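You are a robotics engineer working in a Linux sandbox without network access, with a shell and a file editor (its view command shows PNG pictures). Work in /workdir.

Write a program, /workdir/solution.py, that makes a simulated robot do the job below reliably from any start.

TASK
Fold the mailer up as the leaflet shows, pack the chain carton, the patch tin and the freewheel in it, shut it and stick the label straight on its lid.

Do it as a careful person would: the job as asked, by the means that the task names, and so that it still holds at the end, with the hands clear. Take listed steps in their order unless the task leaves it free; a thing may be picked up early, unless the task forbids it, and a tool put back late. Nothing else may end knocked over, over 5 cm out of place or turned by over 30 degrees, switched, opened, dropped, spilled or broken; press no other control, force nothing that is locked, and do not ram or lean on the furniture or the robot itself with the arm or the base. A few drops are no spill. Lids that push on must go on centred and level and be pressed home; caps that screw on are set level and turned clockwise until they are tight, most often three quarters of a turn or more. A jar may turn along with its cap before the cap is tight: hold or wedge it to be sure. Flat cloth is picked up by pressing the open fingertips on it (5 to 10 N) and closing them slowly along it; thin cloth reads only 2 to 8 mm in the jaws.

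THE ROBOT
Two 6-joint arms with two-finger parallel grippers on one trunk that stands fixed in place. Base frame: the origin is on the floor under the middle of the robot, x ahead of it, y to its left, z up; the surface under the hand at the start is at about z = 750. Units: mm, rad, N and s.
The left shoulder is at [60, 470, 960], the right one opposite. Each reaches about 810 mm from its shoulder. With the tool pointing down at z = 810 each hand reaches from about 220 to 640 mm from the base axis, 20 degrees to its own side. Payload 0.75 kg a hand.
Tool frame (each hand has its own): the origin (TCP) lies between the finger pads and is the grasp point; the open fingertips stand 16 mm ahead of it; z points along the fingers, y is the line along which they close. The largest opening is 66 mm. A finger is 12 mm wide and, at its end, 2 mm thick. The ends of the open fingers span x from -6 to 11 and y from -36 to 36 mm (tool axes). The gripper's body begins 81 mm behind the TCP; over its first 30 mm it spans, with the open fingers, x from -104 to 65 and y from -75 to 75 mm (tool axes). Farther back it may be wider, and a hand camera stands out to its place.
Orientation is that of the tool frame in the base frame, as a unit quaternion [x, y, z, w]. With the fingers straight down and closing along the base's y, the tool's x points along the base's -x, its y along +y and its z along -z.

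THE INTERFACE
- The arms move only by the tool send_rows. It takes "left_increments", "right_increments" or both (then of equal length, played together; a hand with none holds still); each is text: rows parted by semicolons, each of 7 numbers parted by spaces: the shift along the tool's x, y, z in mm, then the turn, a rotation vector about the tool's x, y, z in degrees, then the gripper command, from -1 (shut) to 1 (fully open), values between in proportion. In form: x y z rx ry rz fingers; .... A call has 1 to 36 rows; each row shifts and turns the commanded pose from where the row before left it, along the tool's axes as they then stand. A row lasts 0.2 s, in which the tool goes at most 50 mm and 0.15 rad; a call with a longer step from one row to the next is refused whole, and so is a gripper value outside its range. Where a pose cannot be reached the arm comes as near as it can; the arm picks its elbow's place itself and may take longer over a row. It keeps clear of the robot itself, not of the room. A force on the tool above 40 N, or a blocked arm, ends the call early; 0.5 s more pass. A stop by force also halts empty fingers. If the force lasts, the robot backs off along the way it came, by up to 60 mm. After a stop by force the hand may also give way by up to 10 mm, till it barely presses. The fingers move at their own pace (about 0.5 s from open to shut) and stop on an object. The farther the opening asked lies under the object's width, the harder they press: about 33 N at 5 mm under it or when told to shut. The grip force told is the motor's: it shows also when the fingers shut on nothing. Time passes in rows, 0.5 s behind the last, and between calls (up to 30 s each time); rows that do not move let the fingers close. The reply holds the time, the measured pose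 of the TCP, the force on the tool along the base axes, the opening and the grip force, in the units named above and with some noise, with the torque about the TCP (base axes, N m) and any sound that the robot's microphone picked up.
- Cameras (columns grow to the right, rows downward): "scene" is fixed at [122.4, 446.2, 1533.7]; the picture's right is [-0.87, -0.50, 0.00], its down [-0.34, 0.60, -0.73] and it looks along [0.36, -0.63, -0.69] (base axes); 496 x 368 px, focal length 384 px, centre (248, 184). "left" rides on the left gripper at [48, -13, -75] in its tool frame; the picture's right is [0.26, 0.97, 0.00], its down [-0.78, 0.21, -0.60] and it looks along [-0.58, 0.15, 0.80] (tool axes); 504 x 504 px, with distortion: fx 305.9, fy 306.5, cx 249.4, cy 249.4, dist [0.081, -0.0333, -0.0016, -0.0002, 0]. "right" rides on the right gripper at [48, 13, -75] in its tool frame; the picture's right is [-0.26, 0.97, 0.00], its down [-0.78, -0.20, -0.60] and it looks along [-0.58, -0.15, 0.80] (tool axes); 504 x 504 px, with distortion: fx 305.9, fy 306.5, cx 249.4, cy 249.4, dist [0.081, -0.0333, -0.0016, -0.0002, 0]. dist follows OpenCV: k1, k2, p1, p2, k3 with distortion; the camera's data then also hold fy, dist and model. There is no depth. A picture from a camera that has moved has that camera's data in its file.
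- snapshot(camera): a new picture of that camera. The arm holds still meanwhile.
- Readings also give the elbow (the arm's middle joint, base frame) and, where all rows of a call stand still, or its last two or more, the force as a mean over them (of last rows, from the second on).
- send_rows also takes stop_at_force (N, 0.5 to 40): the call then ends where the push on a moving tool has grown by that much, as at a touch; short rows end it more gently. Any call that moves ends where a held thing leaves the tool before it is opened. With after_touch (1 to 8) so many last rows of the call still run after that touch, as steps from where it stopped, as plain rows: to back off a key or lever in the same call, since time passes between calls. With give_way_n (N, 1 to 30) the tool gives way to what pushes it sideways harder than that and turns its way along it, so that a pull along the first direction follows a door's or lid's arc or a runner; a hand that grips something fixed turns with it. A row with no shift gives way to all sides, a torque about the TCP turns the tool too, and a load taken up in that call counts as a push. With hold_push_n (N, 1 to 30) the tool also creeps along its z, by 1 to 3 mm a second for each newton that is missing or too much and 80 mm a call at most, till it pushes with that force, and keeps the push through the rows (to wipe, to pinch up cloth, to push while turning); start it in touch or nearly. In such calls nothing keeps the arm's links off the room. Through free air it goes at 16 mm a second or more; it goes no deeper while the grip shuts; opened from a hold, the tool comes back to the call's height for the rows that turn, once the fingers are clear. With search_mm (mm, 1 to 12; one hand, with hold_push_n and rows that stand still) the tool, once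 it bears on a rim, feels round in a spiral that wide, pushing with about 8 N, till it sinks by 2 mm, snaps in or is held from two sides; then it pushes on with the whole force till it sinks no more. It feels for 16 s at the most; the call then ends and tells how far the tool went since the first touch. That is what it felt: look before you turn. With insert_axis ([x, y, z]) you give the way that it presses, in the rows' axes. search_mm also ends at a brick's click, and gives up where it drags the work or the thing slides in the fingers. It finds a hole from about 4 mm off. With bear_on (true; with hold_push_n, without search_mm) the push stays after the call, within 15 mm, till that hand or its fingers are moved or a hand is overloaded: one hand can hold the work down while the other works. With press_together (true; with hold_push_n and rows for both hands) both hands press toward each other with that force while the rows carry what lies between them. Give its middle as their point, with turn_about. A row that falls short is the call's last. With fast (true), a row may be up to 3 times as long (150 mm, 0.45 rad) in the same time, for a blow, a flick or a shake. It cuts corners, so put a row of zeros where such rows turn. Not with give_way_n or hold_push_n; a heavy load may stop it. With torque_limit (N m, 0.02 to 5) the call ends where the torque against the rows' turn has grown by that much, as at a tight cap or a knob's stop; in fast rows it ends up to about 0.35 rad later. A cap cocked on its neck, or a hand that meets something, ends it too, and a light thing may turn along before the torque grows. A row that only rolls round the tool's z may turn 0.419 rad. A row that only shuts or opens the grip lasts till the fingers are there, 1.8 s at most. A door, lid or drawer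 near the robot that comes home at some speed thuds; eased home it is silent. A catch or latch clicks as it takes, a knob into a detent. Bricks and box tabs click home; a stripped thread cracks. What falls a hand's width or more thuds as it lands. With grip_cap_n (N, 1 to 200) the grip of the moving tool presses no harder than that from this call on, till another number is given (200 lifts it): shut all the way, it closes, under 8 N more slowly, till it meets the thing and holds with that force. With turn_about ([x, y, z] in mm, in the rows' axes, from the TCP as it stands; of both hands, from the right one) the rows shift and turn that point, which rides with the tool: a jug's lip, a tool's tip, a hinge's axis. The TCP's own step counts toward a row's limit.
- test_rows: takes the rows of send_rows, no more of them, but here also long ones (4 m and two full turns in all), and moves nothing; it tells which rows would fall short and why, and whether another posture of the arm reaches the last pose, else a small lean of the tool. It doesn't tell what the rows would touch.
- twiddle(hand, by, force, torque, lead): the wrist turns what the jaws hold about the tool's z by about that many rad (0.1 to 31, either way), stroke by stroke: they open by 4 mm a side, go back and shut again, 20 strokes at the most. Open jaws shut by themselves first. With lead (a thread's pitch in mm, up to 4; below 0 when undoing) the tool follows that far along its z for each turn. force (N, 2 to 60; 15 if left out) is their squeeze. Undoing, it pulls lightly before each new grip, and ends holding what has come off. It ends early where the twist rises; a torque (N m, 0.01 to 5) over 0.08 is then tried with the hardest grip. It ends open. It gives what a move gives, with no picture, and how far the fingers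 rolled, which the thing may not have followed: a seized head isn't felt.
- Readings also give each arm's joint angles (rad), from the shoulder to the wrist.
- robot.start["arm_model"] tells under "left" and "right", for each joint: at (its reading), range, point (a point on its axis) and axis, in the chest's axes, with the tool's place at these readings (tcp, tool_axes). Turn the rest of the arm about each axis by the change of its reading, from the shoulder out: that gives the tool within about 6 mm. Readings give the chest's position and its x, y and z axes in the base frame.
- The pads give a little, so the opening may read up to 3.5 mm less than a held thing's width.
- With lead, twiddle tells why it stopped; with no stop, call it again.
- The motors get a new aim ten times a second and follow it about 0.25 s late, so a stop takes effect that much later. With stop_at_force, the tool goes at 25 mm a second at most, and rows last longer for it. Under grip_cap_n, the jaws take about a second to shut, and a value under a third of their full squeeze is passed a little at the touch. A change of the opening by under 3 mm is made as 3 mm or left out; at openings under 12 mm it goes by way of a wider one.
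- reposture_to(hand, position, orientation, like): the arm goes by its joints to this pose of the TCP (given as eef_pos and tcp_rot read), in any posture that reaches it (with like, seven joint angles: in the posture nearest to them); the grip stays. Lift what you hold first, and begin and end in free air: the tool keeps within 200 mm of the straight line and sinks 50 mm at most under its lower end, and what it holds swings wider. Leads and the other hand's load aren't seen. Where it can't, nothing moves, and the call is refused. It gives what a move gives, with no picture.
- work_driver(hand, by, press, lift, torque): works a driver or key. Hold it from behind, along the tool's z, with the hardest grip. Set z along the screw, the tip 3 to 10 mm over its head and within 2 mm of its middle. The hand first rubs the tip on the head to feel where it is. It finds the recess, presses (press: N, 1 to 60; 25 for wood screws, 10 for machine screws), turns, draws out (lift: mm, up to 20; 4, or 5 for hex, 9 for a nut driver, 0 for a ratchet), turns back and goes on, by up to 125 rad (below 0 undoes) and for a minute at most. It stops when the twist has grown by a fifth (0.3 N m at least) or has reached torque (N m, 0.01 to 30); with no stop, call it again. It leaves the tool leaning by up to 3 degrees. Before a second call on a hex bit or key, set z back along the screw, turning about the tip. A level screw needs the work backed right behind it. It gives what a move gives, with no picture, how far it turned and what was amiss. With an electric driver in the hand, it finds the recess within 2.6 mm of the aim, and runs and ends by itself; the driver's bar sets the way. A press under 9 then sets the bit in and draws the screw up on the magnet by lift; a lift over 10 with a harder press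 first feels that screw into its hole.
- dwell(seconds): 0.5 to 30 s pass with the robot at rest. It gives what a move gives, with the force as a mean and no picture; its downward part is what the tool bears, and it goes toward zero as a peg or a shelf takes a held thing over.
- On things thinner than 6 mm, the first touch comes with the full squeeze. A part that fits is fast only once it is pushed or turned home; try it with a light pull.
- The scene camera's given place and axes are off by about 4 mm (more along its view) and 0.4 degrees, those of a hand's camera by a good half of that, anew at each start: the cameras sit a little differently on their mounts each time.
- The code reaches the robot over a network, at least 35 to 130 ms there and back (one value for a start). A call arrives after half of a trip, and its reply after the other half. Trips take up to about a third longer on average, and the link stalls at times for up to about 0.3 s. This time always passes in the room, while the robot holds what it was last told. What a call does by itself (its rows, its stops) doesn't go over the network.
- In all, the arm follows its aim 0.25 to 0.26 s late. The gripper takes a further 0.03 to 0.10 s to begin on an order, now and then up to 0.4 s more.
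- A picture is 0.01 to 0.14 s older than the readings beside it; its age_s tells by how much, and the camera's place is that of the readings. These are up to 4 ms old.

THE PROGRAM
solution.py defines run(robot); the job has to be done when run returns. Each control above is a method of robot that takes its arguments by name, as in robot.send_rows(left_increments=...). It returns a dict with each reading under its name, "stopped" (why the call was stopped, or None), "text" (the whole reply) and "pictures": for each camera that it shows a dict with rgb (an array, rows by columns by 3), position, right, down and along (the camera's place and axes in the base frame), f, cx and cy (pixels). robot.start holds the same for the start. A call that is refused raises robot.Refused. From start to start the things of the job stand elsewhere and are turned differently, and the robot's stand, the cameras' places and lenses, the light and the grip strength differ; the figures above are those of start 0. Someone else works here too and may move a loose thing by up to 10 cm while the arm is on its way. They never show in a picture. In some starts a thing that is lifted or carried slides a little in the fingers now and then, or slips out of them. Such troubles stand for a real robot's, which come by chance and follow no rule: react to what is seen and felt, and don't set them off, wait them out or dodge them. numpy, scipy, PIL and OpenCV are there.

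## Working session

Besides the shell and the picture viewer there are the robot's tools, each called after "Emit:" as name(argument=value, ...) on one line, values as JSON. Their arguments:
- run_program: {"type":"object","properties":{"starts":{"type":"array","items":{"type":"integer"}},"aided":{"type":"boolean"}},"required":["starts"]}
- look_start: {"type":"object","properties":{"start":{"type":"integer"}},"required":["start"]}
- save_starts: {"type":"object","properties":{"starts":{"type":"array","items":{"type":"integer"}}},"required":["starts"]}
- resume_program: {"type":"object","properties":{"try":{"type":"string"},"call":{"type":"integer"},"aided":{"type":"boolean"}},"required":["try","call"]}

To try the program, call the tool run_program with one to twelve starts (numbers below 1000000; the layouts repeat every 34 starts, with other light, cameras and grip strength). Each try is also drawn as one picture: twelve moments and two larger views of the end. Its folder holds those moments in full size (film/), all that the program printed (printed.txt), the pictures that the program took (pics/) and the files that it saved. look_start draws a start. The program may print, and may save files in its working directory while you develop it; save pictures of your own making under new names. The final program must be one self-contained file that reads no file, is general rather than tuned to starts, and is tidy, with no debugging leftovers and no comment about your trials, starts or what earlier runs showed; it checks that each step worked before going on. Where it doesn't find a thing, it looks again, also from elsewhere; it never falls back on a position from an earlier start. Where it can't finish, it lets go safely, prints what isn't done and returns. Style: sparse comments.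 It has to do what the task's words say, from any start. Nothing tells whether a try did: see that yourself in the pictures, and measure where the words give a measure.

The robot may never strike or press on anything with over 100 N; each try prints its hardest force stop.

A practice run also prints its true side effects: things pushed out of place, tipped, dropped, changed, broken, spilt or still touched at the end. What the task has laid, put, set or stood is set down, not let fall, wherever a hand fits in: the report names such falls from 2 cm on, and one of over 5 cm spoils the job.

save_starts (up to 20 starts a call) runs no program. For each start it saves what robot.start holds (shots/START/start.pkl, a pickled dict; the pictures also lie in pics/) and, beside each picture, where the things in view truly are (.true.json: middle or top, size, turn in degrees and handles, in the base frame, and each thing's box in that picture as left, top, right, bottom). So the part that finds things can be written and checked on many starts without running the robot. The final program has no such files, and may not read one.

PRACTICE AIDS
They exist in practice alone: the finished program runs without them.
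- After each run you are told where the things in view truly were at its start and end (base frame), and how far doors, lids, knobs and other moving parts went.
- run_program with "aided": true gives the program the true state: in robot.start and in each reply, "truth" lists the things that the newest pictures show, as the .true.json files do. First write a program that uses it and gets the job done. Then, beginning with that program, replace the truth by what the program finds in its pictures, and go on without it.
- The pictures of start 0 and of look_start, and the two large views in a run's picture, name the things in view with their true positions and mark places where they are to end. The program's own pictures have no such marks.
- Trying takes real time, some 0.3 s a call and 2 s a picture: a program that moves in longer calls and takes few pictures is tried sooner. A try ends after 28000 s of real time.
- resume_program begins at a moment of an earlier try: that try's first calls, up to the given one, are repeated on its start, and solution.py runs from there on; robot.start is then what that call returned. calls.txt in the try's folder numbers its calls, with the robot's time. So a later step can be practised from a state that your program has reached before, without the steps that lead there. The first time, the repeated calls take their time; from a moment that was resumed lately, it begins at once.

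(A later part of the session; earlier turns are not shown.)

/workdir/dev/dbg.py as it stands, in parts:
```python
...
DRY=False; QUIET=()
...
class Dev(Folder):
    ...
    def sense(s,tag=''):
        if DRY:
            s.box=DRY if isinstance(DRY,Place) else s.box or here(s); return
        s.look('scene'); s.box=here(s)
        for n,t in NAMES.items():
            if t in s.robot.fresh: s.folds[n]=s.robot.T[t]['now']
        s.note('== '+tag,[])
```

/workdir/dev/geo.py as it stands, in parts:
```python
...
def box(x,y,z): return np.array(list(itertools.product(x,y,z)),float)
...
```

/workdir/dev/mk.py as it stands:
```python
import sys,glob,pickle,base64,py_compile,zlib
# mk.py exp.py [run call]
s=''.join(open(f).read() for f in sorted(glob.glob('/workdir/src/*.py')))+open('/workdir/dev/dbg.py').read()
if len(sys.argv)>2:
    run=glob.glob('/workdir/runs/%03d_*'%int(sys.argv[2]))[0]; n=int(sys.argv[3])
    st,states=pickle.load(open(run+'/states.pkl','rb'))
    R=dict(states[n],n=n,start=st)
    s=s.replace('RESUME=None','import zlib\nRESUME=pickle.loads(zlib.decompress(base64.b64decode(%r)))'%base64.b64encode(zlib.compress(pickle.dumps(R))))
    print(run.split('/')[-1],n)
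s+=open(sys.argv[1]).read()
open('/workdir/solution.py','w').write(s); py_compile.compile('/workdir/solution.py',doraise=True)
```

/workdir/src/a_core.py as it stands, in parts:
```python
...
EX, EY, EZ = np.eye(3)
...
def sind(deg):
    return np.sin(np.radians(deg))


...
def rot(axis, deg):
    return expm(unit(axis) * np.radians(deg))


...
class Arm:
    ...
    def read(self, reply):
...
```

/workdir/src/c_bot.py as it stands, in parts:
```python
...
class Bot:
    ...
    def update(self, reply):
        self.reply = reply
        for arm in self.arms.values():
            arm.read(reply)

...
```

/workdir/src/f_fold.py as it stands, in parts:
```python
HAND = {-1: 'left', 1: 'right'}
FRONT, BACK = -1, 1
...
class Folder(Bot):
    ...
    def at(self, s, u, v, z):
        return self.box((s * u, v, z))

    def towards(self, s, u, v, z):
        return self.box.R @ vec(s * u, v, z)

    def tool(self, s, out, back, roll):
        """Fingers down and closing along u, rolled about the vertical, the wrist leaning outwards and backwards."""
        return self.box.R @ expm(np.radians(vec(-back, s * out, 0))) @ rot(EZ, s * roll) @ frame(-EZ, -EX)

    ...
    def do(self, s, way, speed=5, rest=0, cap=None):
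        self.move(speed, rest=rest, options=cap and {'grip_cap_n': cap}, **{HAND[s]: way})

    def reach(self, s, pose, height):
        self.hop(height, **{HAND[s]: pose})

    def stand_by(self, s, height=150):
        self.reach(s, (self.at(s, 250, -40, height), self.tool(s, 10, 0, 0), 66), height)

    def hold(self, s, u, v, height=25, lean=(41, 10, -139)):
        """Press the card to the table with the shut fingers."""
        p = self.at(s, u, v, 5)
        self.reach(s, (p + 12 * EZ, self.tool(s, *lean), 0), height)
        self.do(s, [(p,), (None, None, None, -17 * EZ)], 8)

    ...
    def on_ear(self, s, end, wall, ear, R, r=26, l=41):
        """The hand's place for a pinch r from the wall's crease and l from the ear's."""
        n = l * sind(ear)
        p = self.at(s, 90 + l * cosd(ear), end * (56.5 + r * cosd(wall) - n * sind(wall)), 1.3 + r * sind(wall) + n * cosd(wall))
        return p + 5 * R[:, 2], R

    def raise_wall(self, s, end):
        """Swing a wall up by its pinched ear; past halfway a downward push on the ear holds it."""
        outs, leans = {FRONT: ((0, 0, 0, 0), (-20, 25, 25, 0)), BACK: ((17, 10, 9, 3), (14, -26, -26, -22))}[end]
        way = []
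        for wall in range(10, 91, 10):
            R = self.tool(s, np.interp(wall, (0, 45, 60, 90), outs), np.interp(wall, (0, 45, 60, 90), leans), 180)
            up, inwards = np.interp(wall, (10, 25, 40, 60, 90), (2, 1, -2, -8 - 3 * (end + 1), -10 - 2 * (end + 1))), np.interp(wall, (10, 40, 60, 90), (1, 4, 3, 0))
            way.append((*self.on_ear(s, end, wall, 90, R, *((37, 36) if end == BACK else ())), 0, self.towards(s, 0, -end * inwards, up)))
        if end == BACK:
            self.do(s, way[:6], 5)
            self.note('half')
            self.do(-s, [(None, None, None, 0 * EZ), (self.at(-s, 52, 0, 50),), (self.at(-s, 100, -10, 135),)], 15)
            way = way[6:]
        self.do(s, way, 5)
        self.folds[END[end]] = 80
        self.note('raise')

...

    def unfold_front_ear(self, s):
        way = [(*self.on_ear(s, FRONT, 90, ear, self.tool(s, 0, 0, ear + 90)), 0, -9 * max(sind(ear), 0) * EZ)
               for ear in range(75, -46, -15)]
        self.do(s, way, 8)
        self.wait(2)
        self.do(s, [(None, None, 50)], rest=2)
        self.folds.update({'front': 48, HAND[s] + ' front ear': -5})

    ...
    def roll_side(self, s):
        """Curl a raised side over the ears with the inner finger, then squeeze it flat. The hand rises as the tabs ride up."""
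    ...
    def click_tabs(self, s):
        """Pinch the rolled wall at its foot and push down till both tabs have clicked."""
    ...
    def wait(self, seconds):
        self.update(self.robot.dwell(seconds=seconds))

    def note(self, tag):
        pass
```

```bash
cd /workdir; head -40 runs/067_start19/printed.txt | cut -c1-210
```

```text
251 closed r [197.4   2.1   5.5] e[1.8 2.1 2.2] F[12 -7 12] w54 [371 -4 751 y-89 t0] FW90 LBE102 LFE90 RFE92 
253 pried r [194.7   1.4  24.7] e[ 1.8  1.5 -2.6] F[ 7  0 -6] w54 [371 -4 751 y-89 t0] FW90 LBE102 LFE90 RFE92 RIW6 ROW3 RWT6 
257 side r [193.8  -0.3  36.7] e[ 4.5 -0.3 -2.7] F[-5  7 -4] w53 [371 -4 751 y-89 t0] FW90 LBE102 LFE90 RFE92 RIW6 ROW8 RWT6 
259 side r [189.3  -1.1  49.3] e[ 6.9 -1.1 -5.3] F[ 0  3 -6] w53 [371 -4 751 y-89 t0] FW90 LBE102 LFE90 RFE92 RIW10 ROW9 RWT10 
261 side r [177.    1.8  68.5] e[ 4.6  1.8 -4. ] F[ 1  0 -6] w53 [371 -4 751 y-89 t0] FW90 LBE102 LFE90 RFE92 RIW13 ROW16 RWT14 
263 side r [154.2   2.1  92.2] e[ 2.2  2.1 -2.3] F[ 0  1 -5] w53 [371 -4 751 y-89 t0] FW90 LBE102 LFE90 RFE92 RIW9 ROW36 RWT10 
265 side r [125.4   1.7 106.8] e[ 1.1  2.1 -1.5] F[-3  3 -5] w53 [372 -4 751 y-89 t0] FW90 LBE102 LFE90 RFE92 RIW8 ROW53 RWT9 
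267 side r [ 96.    2.2 109.6] e[2.1 2.8 1.3] F[ 6 -5  1] w53 [372 -4 751 y-89 t0] FW90 LBE102 LFE90 RFE92 RIW7 ROW70 RWT7 
269 side r [ 58.6   2.9 102.1] e[ 4.2  3.1 -0.3] F[10 -5  1] w53 [372 -4 751 y-89 t0] FW90 LBE102 LFE90 RFE92 RIW7 ROW90 RWT8 
277 == side [371 -3 751 y-89 t0] LBE102 LFE90 RBE102 RFE92 ROW48 
285 pinched l [-90.9  95.7  31. ] e[-6.1  3.4 -1.5] F[-9 -4  7] w3 [372 -4 751 y-90 t0] FW90 LBE81 RBE102 RFE92 ROW48 
287 half l [-99.5  54.4  47.9] e[-10.3   8.4   0.9] F[ 3 14  4] w2 [365 -2 751 y-85 t0] BW38 FW90 LBE81 LFE90 RBE102 RFE92 ROW48 
291 raise l [-90.5  35.2  47.2] e[-0.7 12.8 13.5] F[-6  3 17] w2 [342 -11 752 y-85 t0] BW34 LBE83 LFE90 RFE92 ROW47 
294 == back [341 -11 752 y-85 t0] BW33 FW90 LBE84 LFE90 
297 == lean [280 -16 759 y-84 t8] BW15 LBE89 LFE90 
297 L l [-89.3  90.   33.2] e[-1.   6.8  1.4] F[-1  3 10] w2 [280 -16 759 y-84 t8] BW15 LBE89 LFE90 
301 roll r [82.7 -1.9 19.7] e[-3.3  2.1  1.7] F[ 3 -3  4] w40 [277 -15 752 y-84 t0] BW4 FW90 LBE90 RBE102 RFE94 RIW54 ROW90 RWT100 
303 squeezed r [90.6 -5.1 23.3] e[ 0.6 -1.1 -1.7] F[-10   5  -5] w9 [274 -16 753 y-84 t2] BW5 FW90 LBE90 RBE102 RFE90 RIW110 ROW90 RWT70 
   [90.0, 70.4, 109.7] tab u87.0 z2.3 w 8.6 g 14.4 
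305 low r [90.7 -3.3 11.3] e[0.7 0.7 0.3] F[ 1 -2  4] w8 [274 -16 757 y-84 t6] BW8 FW90 LBE90 RBE102 RFE90 RIW110 ROW90 RWT70 
   [90.0, 70.1, 110.0] tab u87.0 z2.3 w 8.3 g 21.9 
307 push r [91.3 -4.3  9.2] e[ 1.3 -0.3 -1.8] F[-2  1  6] w8 [274 -17 755 y-84 t4] BW6 FW90 LBE90 RBE102 RFE90 RIW110 ROW90 RWT71 
   [90.0, 70.7, 109.5] tab u87.1 z2.2 w 8.3 g 22.5 
!! 309 right hand would fall short: row 2.. (row 2: the arm would meet the robot's body; short by 3.0 mm and 0.0 rad; no clear posture reaches the last pose from here; it does w
309 push r [91.4 -4.3  9. ] e[ 1.4 -0.3 -2. ] F[-3  1  7] w8 [273 -17 755 y-84 t4] BW6 FW90 LBE90 RBE102 RFE90 RIW109 ROW90 RWT71 
   [90.0, 70.9, 109.3] tab u87.1 z2.2 w 8.3 g 21.9 
!! 311 right hand would fall short: row 3 (row 3: the arm would meet the robot's body; short by 3.0 mm and 0.0 rad; no clear posture reaches the last pose from here; it does wit
311 push r [91.5 -4.4  8.8] e[ 1.5 -0.4 -2.2] F[-2  0  6] w8 [273 -17 755 y-84 t4] BW6 FW90 LBE90 RBE102 RFE90 RIW109 ROW90 RWT71 
   [89.9, 71.1, 109.1] tab u87.1 z2.2 w 8.3 g 22.3 
313 low r [86.5  2.  15.8] e[-3.5  6.   4.8] F[4 0 0] w8 [274 -13 758 y-84 t7] BW7 FW90 LBE92 RBE102 RFE90 RIW104 ROW90 RWT77 
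   [89.9, 76.6, 103.7] tab u87.0 z1.6 w 8.5 g 22.0 
315 push r [86.6  1.7 15.6] e[-3.4  5.7  4.6] F[-1  1  0] w8 [273 -12 758 y-84 t7] BW7 FW90 LBE91 RBE102 RFE90 RIW104 ROW90 RWT77 
   [89.8, 76.7, 103.6] tab u87.0 z1.6 w 8.5 g 21.6 
317 push r [87.1  1.  14.7] e[-2.9  5.   3.7] F[-6  4  4] w8 [273 -13 757 y-84 t6] BW6 FW90 LBE91 RBE102 RFE90 RIW104 ROW90 RWT77 
   [89.8, 76.8, 103.6] tab u87.1 z1.6 w 8.5 g 22.3 
319 push r [88.9 -1.4 12.1] e[-1.1  2.6  1.1] F[-6  5  7] w8 [271 -15 754 y-84 t3] BW3 FW90 LBE90 RBE102 RFE90 RIW103 ROW90 RWT77 
   [89.8, 76.9, 103.4] tab u87.0 z1.6 w 8.5 g 21.9 
321 low r [85.9  3.3 17.8] e[-4.1  7.3  6.8] F[-2  1  0] w8 [271 -12 759 y-85 t8] BW8 FW90 LBE92 RBE102 RFE90 RIW102 ROW90 RWT78 
   [89.9, 78.1, 102.2] tab u87.0 z1.4 w 8.5 g 21.6 
323 push r [86.3  3.4 17.5] e[-3.7  7.4  6.5] F[-7  6  0] w8 [271 -12 759 y-85 t8] BW8 FW90 LBE92 RBE102 RFE90 RIW102 ROW90 RWT78 
```

```bash
cd /workdir; python3 - <<'E'
s=open('src/f_fold.py').read()
a=s.index("    def raise_wall("); b=s.index("    def unfold_front_ear(")
s=s[:a]+'''    def raise_front(self, s):
        """Swing the front wall up by its pinched ear; past halfway a downward push on the ear holds it."""
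        way = []
        for wall in range(10, 91, 10):
            R = self.tool(s, 0, np.interp(wall, (0, 45, 60, 90), (-20, 25, 25, 0)), 180)
            up, inwards = np.interp(wall, (10, 25, 40, 60, 90), (2, 1, -2, -8, -10)), np.interp(wall, (10, 40, 60, 90), (1, 4, 3, 0))
            way.append((*self.on_ear(s, FRONT, wall, 90, R), 0, self.towards(s, 0, inwards, up)))
        self.do(s, way, 5)
        self.folds['front'] = 80
        self.note('raise')

    def on_back_ear(self, s, wall, ear, lean):
        """A pinch on a back ear that turns with the wall; the lean is reckoned from the wall's normal."""
        R = rot(self.towards(s, 0, s, 0), 90 - ear) @ self.tool(s, 0, lean, 180)
        p, crease = self.on_ear(s, BACK, 0, ear, R, 39, 37)[0], self.at(s, 0, 56.5, 1.3)
        Q = rot(self.box.R[:, 0], wall)
        return crease + Q @ (p - crease), Q @ R

    def raise_back(self, s):
        """Turn the back wall up by an ear. The wrist has room for some 45 degrees at a time, so it takes a new grip."""
        wall = 0
        for ear, lean, top in ((76, 14, 46), (76, 36, 68), (80, 52, 84), (88, 60, 92)):
            p, R = self.on_back_ear(s, wall, ear, lean)
            inwards = self.towards(s, -1, 0, 0) * 37 * sind(self.folds[HAND[s] + ' back ear'] - ear) / 2
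            if not wall:
                self.reach(s, (p + inwards - 25 * R[:, 2], R, 44), 80)
            self.do(s, [(p + inwards, R, 44, 0 * EZ), (p, None, 0)], 8, rest=4)
            self.note('pinched')
            self.do(s, [(*self.on_back_ear(s, w, ear, lean), 0, -3 * EZ) for w in np.linspace(wall, top, 7)[1:]], 5, rest=1)
            self.note('turned')
            if top < 90:
                self.wait(5)
                self.do(s, [(*self.on_back_ear(s, top - 12, ear, lean), 0, 0 * EZ), (None, None, 44)], 8, rest=2)
                wall = self.folds['back'] = .56 * top - 3
                self.folds[HAND[s] + ' back ear'] = 92
                self.note('free')
        self.do(s, [(None, None, None, -14 * EZ)], rest=1)
        self.folds['back'] = 90

'''+s[b:]
open('src/f_fold.py','w').write(s)
E
cat > dev/e34.py <<'E'
QUIET=()
@guarded
def run(b,robot,V):
    b.hold(1,45,4,150,(15,-15,177)); b.sense(); b.raise_back(-1)
    b.do(1,[(None,None,None,0*EZ),(b.at(1,52,0,50),),(b.at(1,100,-10,135),)],15); b.stand_by(1,150); b.sense('back')
    if not DRY and b.folds['back']<80: return
    if DRY: b.folds.update({'right outer':0,'right top':0,'right inner':0})
    b.roll_side(1); b.click_tabs(1); b.sense()
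E
python3 dev/mk.py dev/e34.py 67 277; python3 dev/dry.py; python3 dev/dry.py 19 352 -8;  python3 dev/dry.py 19 376 8
```

```text
067_start19 277
FAILED the tabs do not click
DRY b.hold(1,45,4,150,(15,-15,17 | self.do(s, [(p,), (None, None, Non -> r:rail|right inner 4
DRY b.hold(1,45,4,150,(15,-15,17 | self.do(s, [(*self.on_back_ear(s,  -> r:rail|right inner 4 l:rail|r:rail 10
FAILED the tabs do not click
DRY b.hold(1,45,4,150,(15,-15,17 | self.do(s, [(p,), (None, None, Non -> r:rail|right inner 4
DRY b.hold(1,45,4,150,(15,-15,17 | self.reach(s, (p + inwards - 25 *  -> r:rail|right front ear 5
DRY b.hold(1,45,4,150,(15,-15,17 | self.do(s, [(*self.on_back_ear(s,  -> l:rail|r:rail 5 r:rail|right front ear 5
DRY b.do(1,[(None,None,None,0*EZ | b.do(1,[(None,None,None,0*EZ),(b.a -> r:cam|lid -12 r:cam|right wing -12 l:rail|r:rail 5
FAILED the tabs do not click
DRY b.hold(1,45,4,150,(15,-15,17 | self.do(s, [(p,), (None, None, Non -> r:rail|right inner 4
DRY b.hold(1,45,4,150,(15,-15,17 | self.reach(s, (p + inwards - 25 *  -> r:rail|right inner -2
```

```bash
cd /workdir && wc -l src/*.py dev/*.py | tail -60 && cat src/a_core.py src/c_bot.py
```

```text
   202 src/a_core.py
   118 src/b_flat.py
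   173 src/c_bot.py
    40 src/d_box.py
   223 src/f_fold.py
    13 dev/calls.py
   125 dev/dbg.py
    37 dev/dry.py
    15 dev/e1.py
    14 dev/e10.py
    30 dev/e11.py
    31 dev/e12.py
    38 dev/e13.py
    35 dev/e14.py
    36 dev/e15.py
    38 dev/e16.py
    33 dev/e17.py
    23 dev/e18.py
    23 dev/e19.py
    26 dev/e2.py
    25 dev/e20.py
    16 dev/e21.py
    23 dev/e22.py
    11 dev/e23.py
    14 dev/e24.py
    26 dev/e25.py
    15 dev/e26.py
    14 dev/e27.py
    11 dev/e28.py
    12 dev/e29.py
    33 dev/e3.py
     3 dev/e30.py
    17 dev/e31.py
     3 dev/e32.py
    11 dev/e33.py
     8 dev/e34.py
    12 dev/e4.py
    23 dev/e5.py
    21 dev/e6.py
    23 dev/e7.py
    16 dev/e8.py
    11 dev/e9.py
   112 dev/geo.py
    12 dev/hist.py
    33 dev/kin0.py
     5 dev/lib.py
    55 dev/lib0.py
     8 dev/logc.py
    11 dev/mk.py
    16 dev/mont.py
    24 dev/replay.py
     8 dev/show.py
     6 dev/txt.py
    42 dev/views.py
    27 dev/vis0.py
    99 dev/vis1.py
  2079 total
import re

import cv2
import numpy as np
from scipy.ndimage import gaussian_filter1d
from scipy.optimize import least_squares
from scipy.spatial.transform import Rotation as Rot

TABLE = 750.0
HANDS = ('left', 'right')
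SIDE = {'left': -1, 'right': 1}
JOINTS = [0, 1, 3, 4, 5, 6]
EX, EY, EZ = np.eye(3)


class Failed(Exception):
    pass


def vec(*v):
    return np.array(v, float)


def unit(v):
    v = np.asarray(v, float)
    return v / np.linalg.norm(v)


def sind(deg):
    return np.sin(np.radians(deg))


def cosd(deg):
    return np.cos(np.radians(deg))


def expm(w):
    a = np.sqrt(w @ w)
    if a < 1e-12:
        return np.eye(3)
    x, y, z = w / a
    K = np.array([[0, -z, y], [z, 0, -x], [-y, x, 0]])
    return np.eye(3) + np.sin(a) * K + (1 - np.cos(a)) * K @ K


def logm(R):
    return Rot.from_matrix(R).as_rotvec()


def rot(axis, deg):
    return expm(unit(axis) * np.radians(deg))


def frame(z, y):
    z = unit(z)
    y = unit(np.asarray(y, float) - z * np.dot(y, z))
    return np.column_stack([np.cross(y, z), y, z])


def cross(a, b):
    return a[..., [1, 2, 0]] * b[..., [2, 0, 1]] - a[..., [2, 0, 1]] * b[..., [1, 2, 0]]


DOWN = frame(-EZ, EY)
TIP = vec(4.7, 0, 16)


class Arm:
    """Kinematics of one arm. Poses are those of the point between the fingertips."""
    STIFFNESS = vec(150, 320, 330, 50, 115, 30) * 1000

    def __init__(self, name, start):
        self.name = name
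        m = start['arm_model'][name]
        self.at = np.array(m['at'])[JOINTS]
        self.limits = np.array(m['range'])[JOINTS]
        self.axes = np.array([unit(m['axis'][j]) for j in JOINTS])
        self.points = np.array(m['point'])[JOINTS] + vec(0, 0, round(start['chest position'][2]))
        self.tcp = np.array(m['tcp']) + vec(0, 0, round(start['chest position'][2]))
        self.tool = Rot.from_matrix(np.array(m['tool_axes']).T).as_matrix()
        self.offset = np.zeros(6)
        self.mount = np.zeros(6)
        self.read(start)
        self.opening = 66.0
        self.settle()

    def settle(self):
        """Take the measured pose as the commanded one."""
        self.cmd, self.push = self.raw, np.zeros(3)
        self.goal = self.q.copy()
        self.lag = np.zeros(6)

    def fk(self, q):
        R, t = np.eye(3), np.zeros(3)
        axes, points = np.empty((6, 3)), np.empty((6, 3))
        for j in range(6):
            axes[j], points[j] = R @ self.axes[j], R @ self.points[j] + t
            Q = expm(axes[j] * (q[j] - self.at[j]))
            R, t = Q @ R, Q @ (t - points[j]) + points[j]
        p = R @ self.tcp + t
        return p, R @ self.tool, cross(axes, p - points).T, axes.T

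    def true(self, q):
        p, R, Jp, Jr = self.fk(q + self.offset)
        return p + R @ TIP, R, Jp + cross(Jr.T, R @ TIP).T, Jr

    def ik(self, p, R, q):
        q = q.copy()
        for _ in range(40):
            p0, R0, Jp, Jr = self.true(q)
            e = np.r_[p - p0, 200 * logm(R @ R0.T)]
            if np.abs(e).max() < .02:
                break
            J = np.vstack([Jp, 200 * Jr])
            d = np.linalg.solve(J.T @ J + np.eye(6), J.T @ e)
            q += d * min(1, .3 / np.abs(d).max())
        return q, np.abs(e).max()

    def posture(self, p, R):
        """Joint angles for a pose, with the elbow up and the wrist unflipped; None if out of reach."""
        for roll in (0, 2, -2):
            q, miss = self.ik(p, R, vec(np.arctan2(*(p - self.points[0])[1::-1]), .4, 1.3, 0, 1.2, roll))
            if q[4] < 0:
                q[3:] = q[3] + np.pi, -q[4], q[5] + np.pi
            q[3:] = (q[3:] + np.pi) % (2 * np.pi) - np.pi
            if miss < 1 and self.within(q):
                return q
        return None

    def within(self, q):
        return (q > self.limits[:, 0] + .03).all() and (q < self.limits[:, 1] - .03).all()

    def read(self, reply):
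        n = self.name
        self.raw = np.array(reply[n + '_eef_pos']), Rot.from_quat(reply[n + '_tcp_rot']).as_matrix()
        q = np.array(reply[n + '_joint angles'])[JOINTS]
        p, _, Jp, _ = self.fk(q)
        self.q = q + Jp.T @ np.linalg.solve(Jp @ Jp.T + 3e3 * np.eye(3), self.raw[0] - p)
        self.width = reply[n + '_gripper_width']
        self.force = np.array(reply[n + '_force'])

    @property
    def pose(self):
        return self.true(self.q)[:2]

    @property
    def aim(self):
        return self.true(self.goal)[:2]

    def friction(self, q):
        """How far the joints rest off their command after turning up and after turning down."""
        p, R = self.fk(q)[:2]
        reach = np.linalg.norm((p - 200 * R[:, 2] - self.points[1])[:2]) - 450
        return vec(-2.5, -11 + .028 * reach, -8, -2, 0, -3) / 1000, vec(2.5, 27 + .075 * reach, 7.5, 2, 7, 3) / 1000

    def trim(self, gain):
        """Put a miss in free air down to the command, so that the next row makes up for it."""
        p0, R0 = self.fk(self.goal)[:2]
        p1, R1 = self.fk(self.goal + gain * (self.q - self.goal))[:2]
        self.cmd = self.cmd[0] + p1 - p0, R1 @ R0.T @ self.cmd[1]

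    def row(self, q, opening, push):
        """One row towards joint angles q, leading each joint by its friction and by what it takes to push."""
        lo, hi = self.friction(q)
        self.lag = np.clip(self.lag - (q - self.goal) * (hi - lo) / .004, lo, hi)
        self.goal, self.opening, self.push = q, opening, push
        p1, R1 = self.fk(q - self.lag + push @ self.true(q)[2] / self.STIFFNESS)[:2]
        p0, R0 = self.cmd
        shift, turn = R0.T @ (p1 - p0), logm(R0.T @ R1)
        shift *= min(1, 49.5 / max(np.linalg.norm(shift), 1e-9))
        turn *= min(1, .148 / max(np.linalg.norm(turn), 1e-9))
        row = np.round(np.r_[shift, np.degrees(turn), opening / 33 - 1], 3)
        self.cmd = p0 + R0 @ row[:3], R0 @ expm(np.radians(row[3:6]))
        return ' '.join('%.3f' % x for x in row)


def camera_pose(pic):
    R = np.column_stack([pic['right'], pic['down'], pic['along']])
    return np.array(pic['position'], float), Rot.from_matrix(R).as_matrix()


def project(pic, X, pose):
    c = (np.asarray(X, float) - pose[0]) @ pose[1]
    z = np.maximum(c[..., 2], 1e-3)
    x, y = c[..., 0] / z, c[..., 1] / z
    if 'dist' in pic:
        k1, k2, p1, p2, k3 = pic['dist']
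        r2 = np.minimum(x * x + y * y, 2.0)
        k = 1 + k1 * r2 + k2 * r2 ** 2 + k3 * r2 ** 3
        x, y = x * k + 2 * p1 * x * y + p2 * (r2 + 2 * x * x), y * k + p1 * (r2 + 2 * y * y) + 2 * p2 * x * y
    return np.clip(np.stack([pic['f'] * x + pic['cx'], pic.get('fy', pic['f']) * y + pic['cy']], -1), -9999, 9999)


def sample(img, px):
    px = px.astype(np.float32)
    shape = px.shape[:-1]
    px = px.reshape(shape[0], -1, 2)
    return cv2.remap(img, px[..., 0], px[..., 1], cv2.INTER_LINEAR).reshape(shape + img.shape[2:])


def nudge(pose, x):
    return pose[0] + x[:3], expm(x[3:6]) @ pose[1]


class View:
    """A picture together with the readings at its time."""

    def __init__(self, pic, arm=None):
        self.pic, self.arm = pic, arm
        if arm:
            self.q, self.width = arm.q.copy(), arm.width
            p, R = camera_pose(pic)
            self.eye = arm.raw[1].T @ (p - arm.raw[0]) - TIP, arm.raw[1].T @ R

    @property
    def pose(self):
        if not self.arm:
            return camera_pose(self.pic)
        p, R = self.arm.true(self.q)[:2]
        c, C = nudge(self.arm.eye, self.arm.mount)
        return p + R @ c, R @ C


class Bot:
    def __init__(self, robot):
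        self.robot, self.reply = robot, robot.start
        self.arms = {h: Arm(h, robot.start) for h in HANDS}
        for h, arm in self.arms.items():
            arm.eye = View(robot.start['pictures'][h], arm).eye

    def update(self, reply):
        self.reply = reply
        for arm in self.arms.values():
            arm.read(reply)

    def look(self, camera):
        return View(self.robot.snapshot(camera=camera)['pictures'][camera], self.arms.get(camera))

    def move(self, speed=25, turn=6.5, rest=0, options=None, **ways):
        """Play ways of (point, orientation, opening, push) for one hand or both; speed is in mm a row."""
        count = max(len(w) for w in ways.values())
        plans = {h: self.plan((*self.arms[h].aim, self.arms[h].opening, self.arms[h].push), way, count) for h, way in ways.items()}
        steps = np.max([self.steps(plan, speed, turn) for plan in plans.values()], 0)
        paths = {h: self.follow(self.arms[h], self.arms[h].goal, plan, steps) for h, plan in plans.items()}
        self.play({h: p + p[-1:] * rest for h, p in paths.items()}, options)

    def go(self, speed=40, turn=7.5, **ways):
        """A move that ends in free air."""
        self.move(speed, turn, 1, **ways)
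        for h in ways:
            self.arms[h].trim(.7)

    def swing(self, **goals):
        """Go by the joints to the given angles."""
        paths = {}
        for h, stops in goals.items():
            arm = self.arms[h]
            q0, paths[h] = arm.goal, []
            for q1 in map(np.array, stops):
                paths[h] += [(q, arm.opening, 0 * EZ) for q in self.by_joints(arm, q0, q1)]
                q0 = q1
        count = max(len(p) for p in paths.values()) + 1
        self.play({h: p + p[-1:] * (count - len(p)) for h, p in paths.items()})

    def hop(self, height, **goals):
        """Go to poses (point, orientation, opening) by way of a height over the table."""
        paths = {}
        for h, (p, R, opening) in goals.items():
            arm = self.arms[h]
            p0, R0 = arm.aim
            up, over = (np.r_[x[:2], max(x[2], TABLE + height)] for x in (p0, p))
            q = arm.posture(over, R)
            if q is None:
                raise Failed('the %s hand cannot reach %s' % (h, np.round(over)))
            path = self.line(arm, (arm.goal, arm.opening, arm.push), [(None, None, None, 0 * EZ), (up,)], 30)
            path += [(x, opening, 0 * EZ) for x in self.by_joints(arm, path[-1][0], q)]
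            paths[h] = path + self.line(arm, path[-1], [(p,)], 25)
        count = max(len(p) for p in paths.values()) + 1
        self.play({h: p + p[-1:] * (count - len(p)) for h, p in paths.items()})
        for h in goals:
            self.arms[h].trim(.7)

    def line(self, arm, first, way, speed):
        plan = self.plan((*arm.true(first[0])[:2], *first[1:]), way, len(way))
        return self.follow(arm, first[0], plan, self.steps(plan, speed, 7.5))

    @staticmethod
    def plan(first, way, count):
        plan = [first]
        for i in range(count):
            given = (*way[i], None, None, None) if i < len(way) else (None,) * 4
            plan.append(tuple(old if new is None else new for old, new in zip(plan[-1], given)))
        return plan

    @staticmethod
    def steps(plan, speed, turn):
        return [max(1, int(np.ceil(max(np.linalg.norm(p1 - p0) / speed, np.degrees(np.linalg.norm(logm(R1 @ R0.T))) / turn,
                                       np.linalg.norm(f1 - f0) / 3) - .05)))
                for (p0, R0, _, f0), (p1, R1, _, f1) in zip(plan, plan[1:])]

    @staticmethod
    def follow(arm, q, plan, steps):
        path = []
        for (p0, R0, w0, f0), (p1, R1, w1, f1), n in zip(plan, plan[1:], steps):
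            turn = logm(R1 @ R0.T)
            for f in np.arange(1, n + 1) / n:
                q, miss = arm.ik(p0 + (p1 - p0) * f, expm(turn * f) @ R0, q)
                if miss > 1 or not arm.within(q):
                    raise Failed('the %s hand cannot reach %s %s' % (arm.name, np.round(p0 + (p1 - p0) * f), np.round(q, 2)))
                path.append((q, w0 + (w1 - w0) * f, f0 + (f1 - f0) * f))
        return path

    @staticmethod
    def by_joints(arm, q0, q1):
        poses = [arm.fk(q0 + (q1 - q0) * f)[:2] for f in np.linspace(0, 1, 7)]
        n = int(6 * max(max(np.linalg.norm(b[0] - a[0]) / 45, np.linalg.norm(logm(b[1] @ a[1].T)) / .14)
                        for a, b in zip(poses, poses[1:]))) + 1
        return [q0 + (q1 - q0) * (i + 1) / n for i in range(n)]

    def play(self, paths, options=None):
        done = 0
        while done < max(len(p) for p in paths.values()):
            rows = {h + '_increments': '; '.join(self.arms[h].row(*x) for x in p[done:done + 36]) for h, p in paths.items()}
            self.update(self.robot.send_rows(**rows, **(options or {})))
            why = self.reply['stopped']
            if not why:
                done += 36
                continue
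            for h in paths if 'left the tool' in why else HANDS:
                self.arms[h].settle()
            if 'left the tool' not in why:
                raise Failed(why)
            done += int(re.search(r'row (\d+)', why).group(1))

    def aim_camera(self, hand, target, along, distance, heading):
        """The hand's pose from which its camera looks along a direction at a target."""
        c, C = self.arms[hand].eye
        R = frame(along, heading) @ C.T
        return target - unit(along) * distance - R @ c, R


def calibrate(shots, place):
    """Fit the arms' reading errors and the blank's place to camera poses (view, pose, weight) in the blank's frame."""
    arms = list({view.arm for view, _, _ in shots})
    spread = np.r_[.025, .012, .012, .07, .04, .07, [2.0] * 3, [.004] * 3]
    floor = np.diag(vec(.4, .4, .4, .0012, .0012, .0012) ** 2)
    whiten = [np.linalg.cholesky(np.linalg.inv(np.linalg.inv(w) + floor)).T for _, _, w in shots]

    def residuals(x):
        at = Place(*(place.xyt + x[:3] * [1, 1, .005]))
        for i, arm in enumerate(arms):
            arm.offset, arm.mount = (x[3 + 12 * i:15 + 12 * i] * spread).reshape(2, 6)
        out = [x[3:]]
        for arm in arms:
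            q = next(view.q for view, _, _ in shots if view.arm is arm)
            out.append((arm.fk(q + arm.offset)[0] - arm.fk(q)[0]) / 6)
        for (view, (c, C), _), W in zip(shots, whiten):
            p, R = view.pose
            out.append(W @ np.r_[at.local(p) - c, logm(at.R.T @ R @ C.T)])
        return np.concatenate(out)

    fit = least_squares(residuals, np.zeros(3 + 12 * len(arms)), loss='soft_l1', f_scale=2.5)
    return Place(*(place.xyt + fit.x[:3] * [1, 1, .005])), residuals(fit.x)[15 * len(arms):].reshape(-1, 6)


def measure_blank(view, guess, reach, turn):
    """(view, camera pose in the blank's frame, weight) and the blank's rough place, or None if it isn't seen."""
    pose, home, best = view.pose, Place(0, 0, 0), None
    for place in search_blank(view.pic, pose, guess, reach, turn, 3):
        (c, C), weight, count, share = fit_camera(view.pic, (home(place.local(pose[0])), place.R.T @ pose[1]), home)
        if count > 70 and share > .55 and (not best or count > best[0]):
            best = count, (view, (home.local(c), C), weight), place
            if share > .75:
                break
    return best and best[1:]
```

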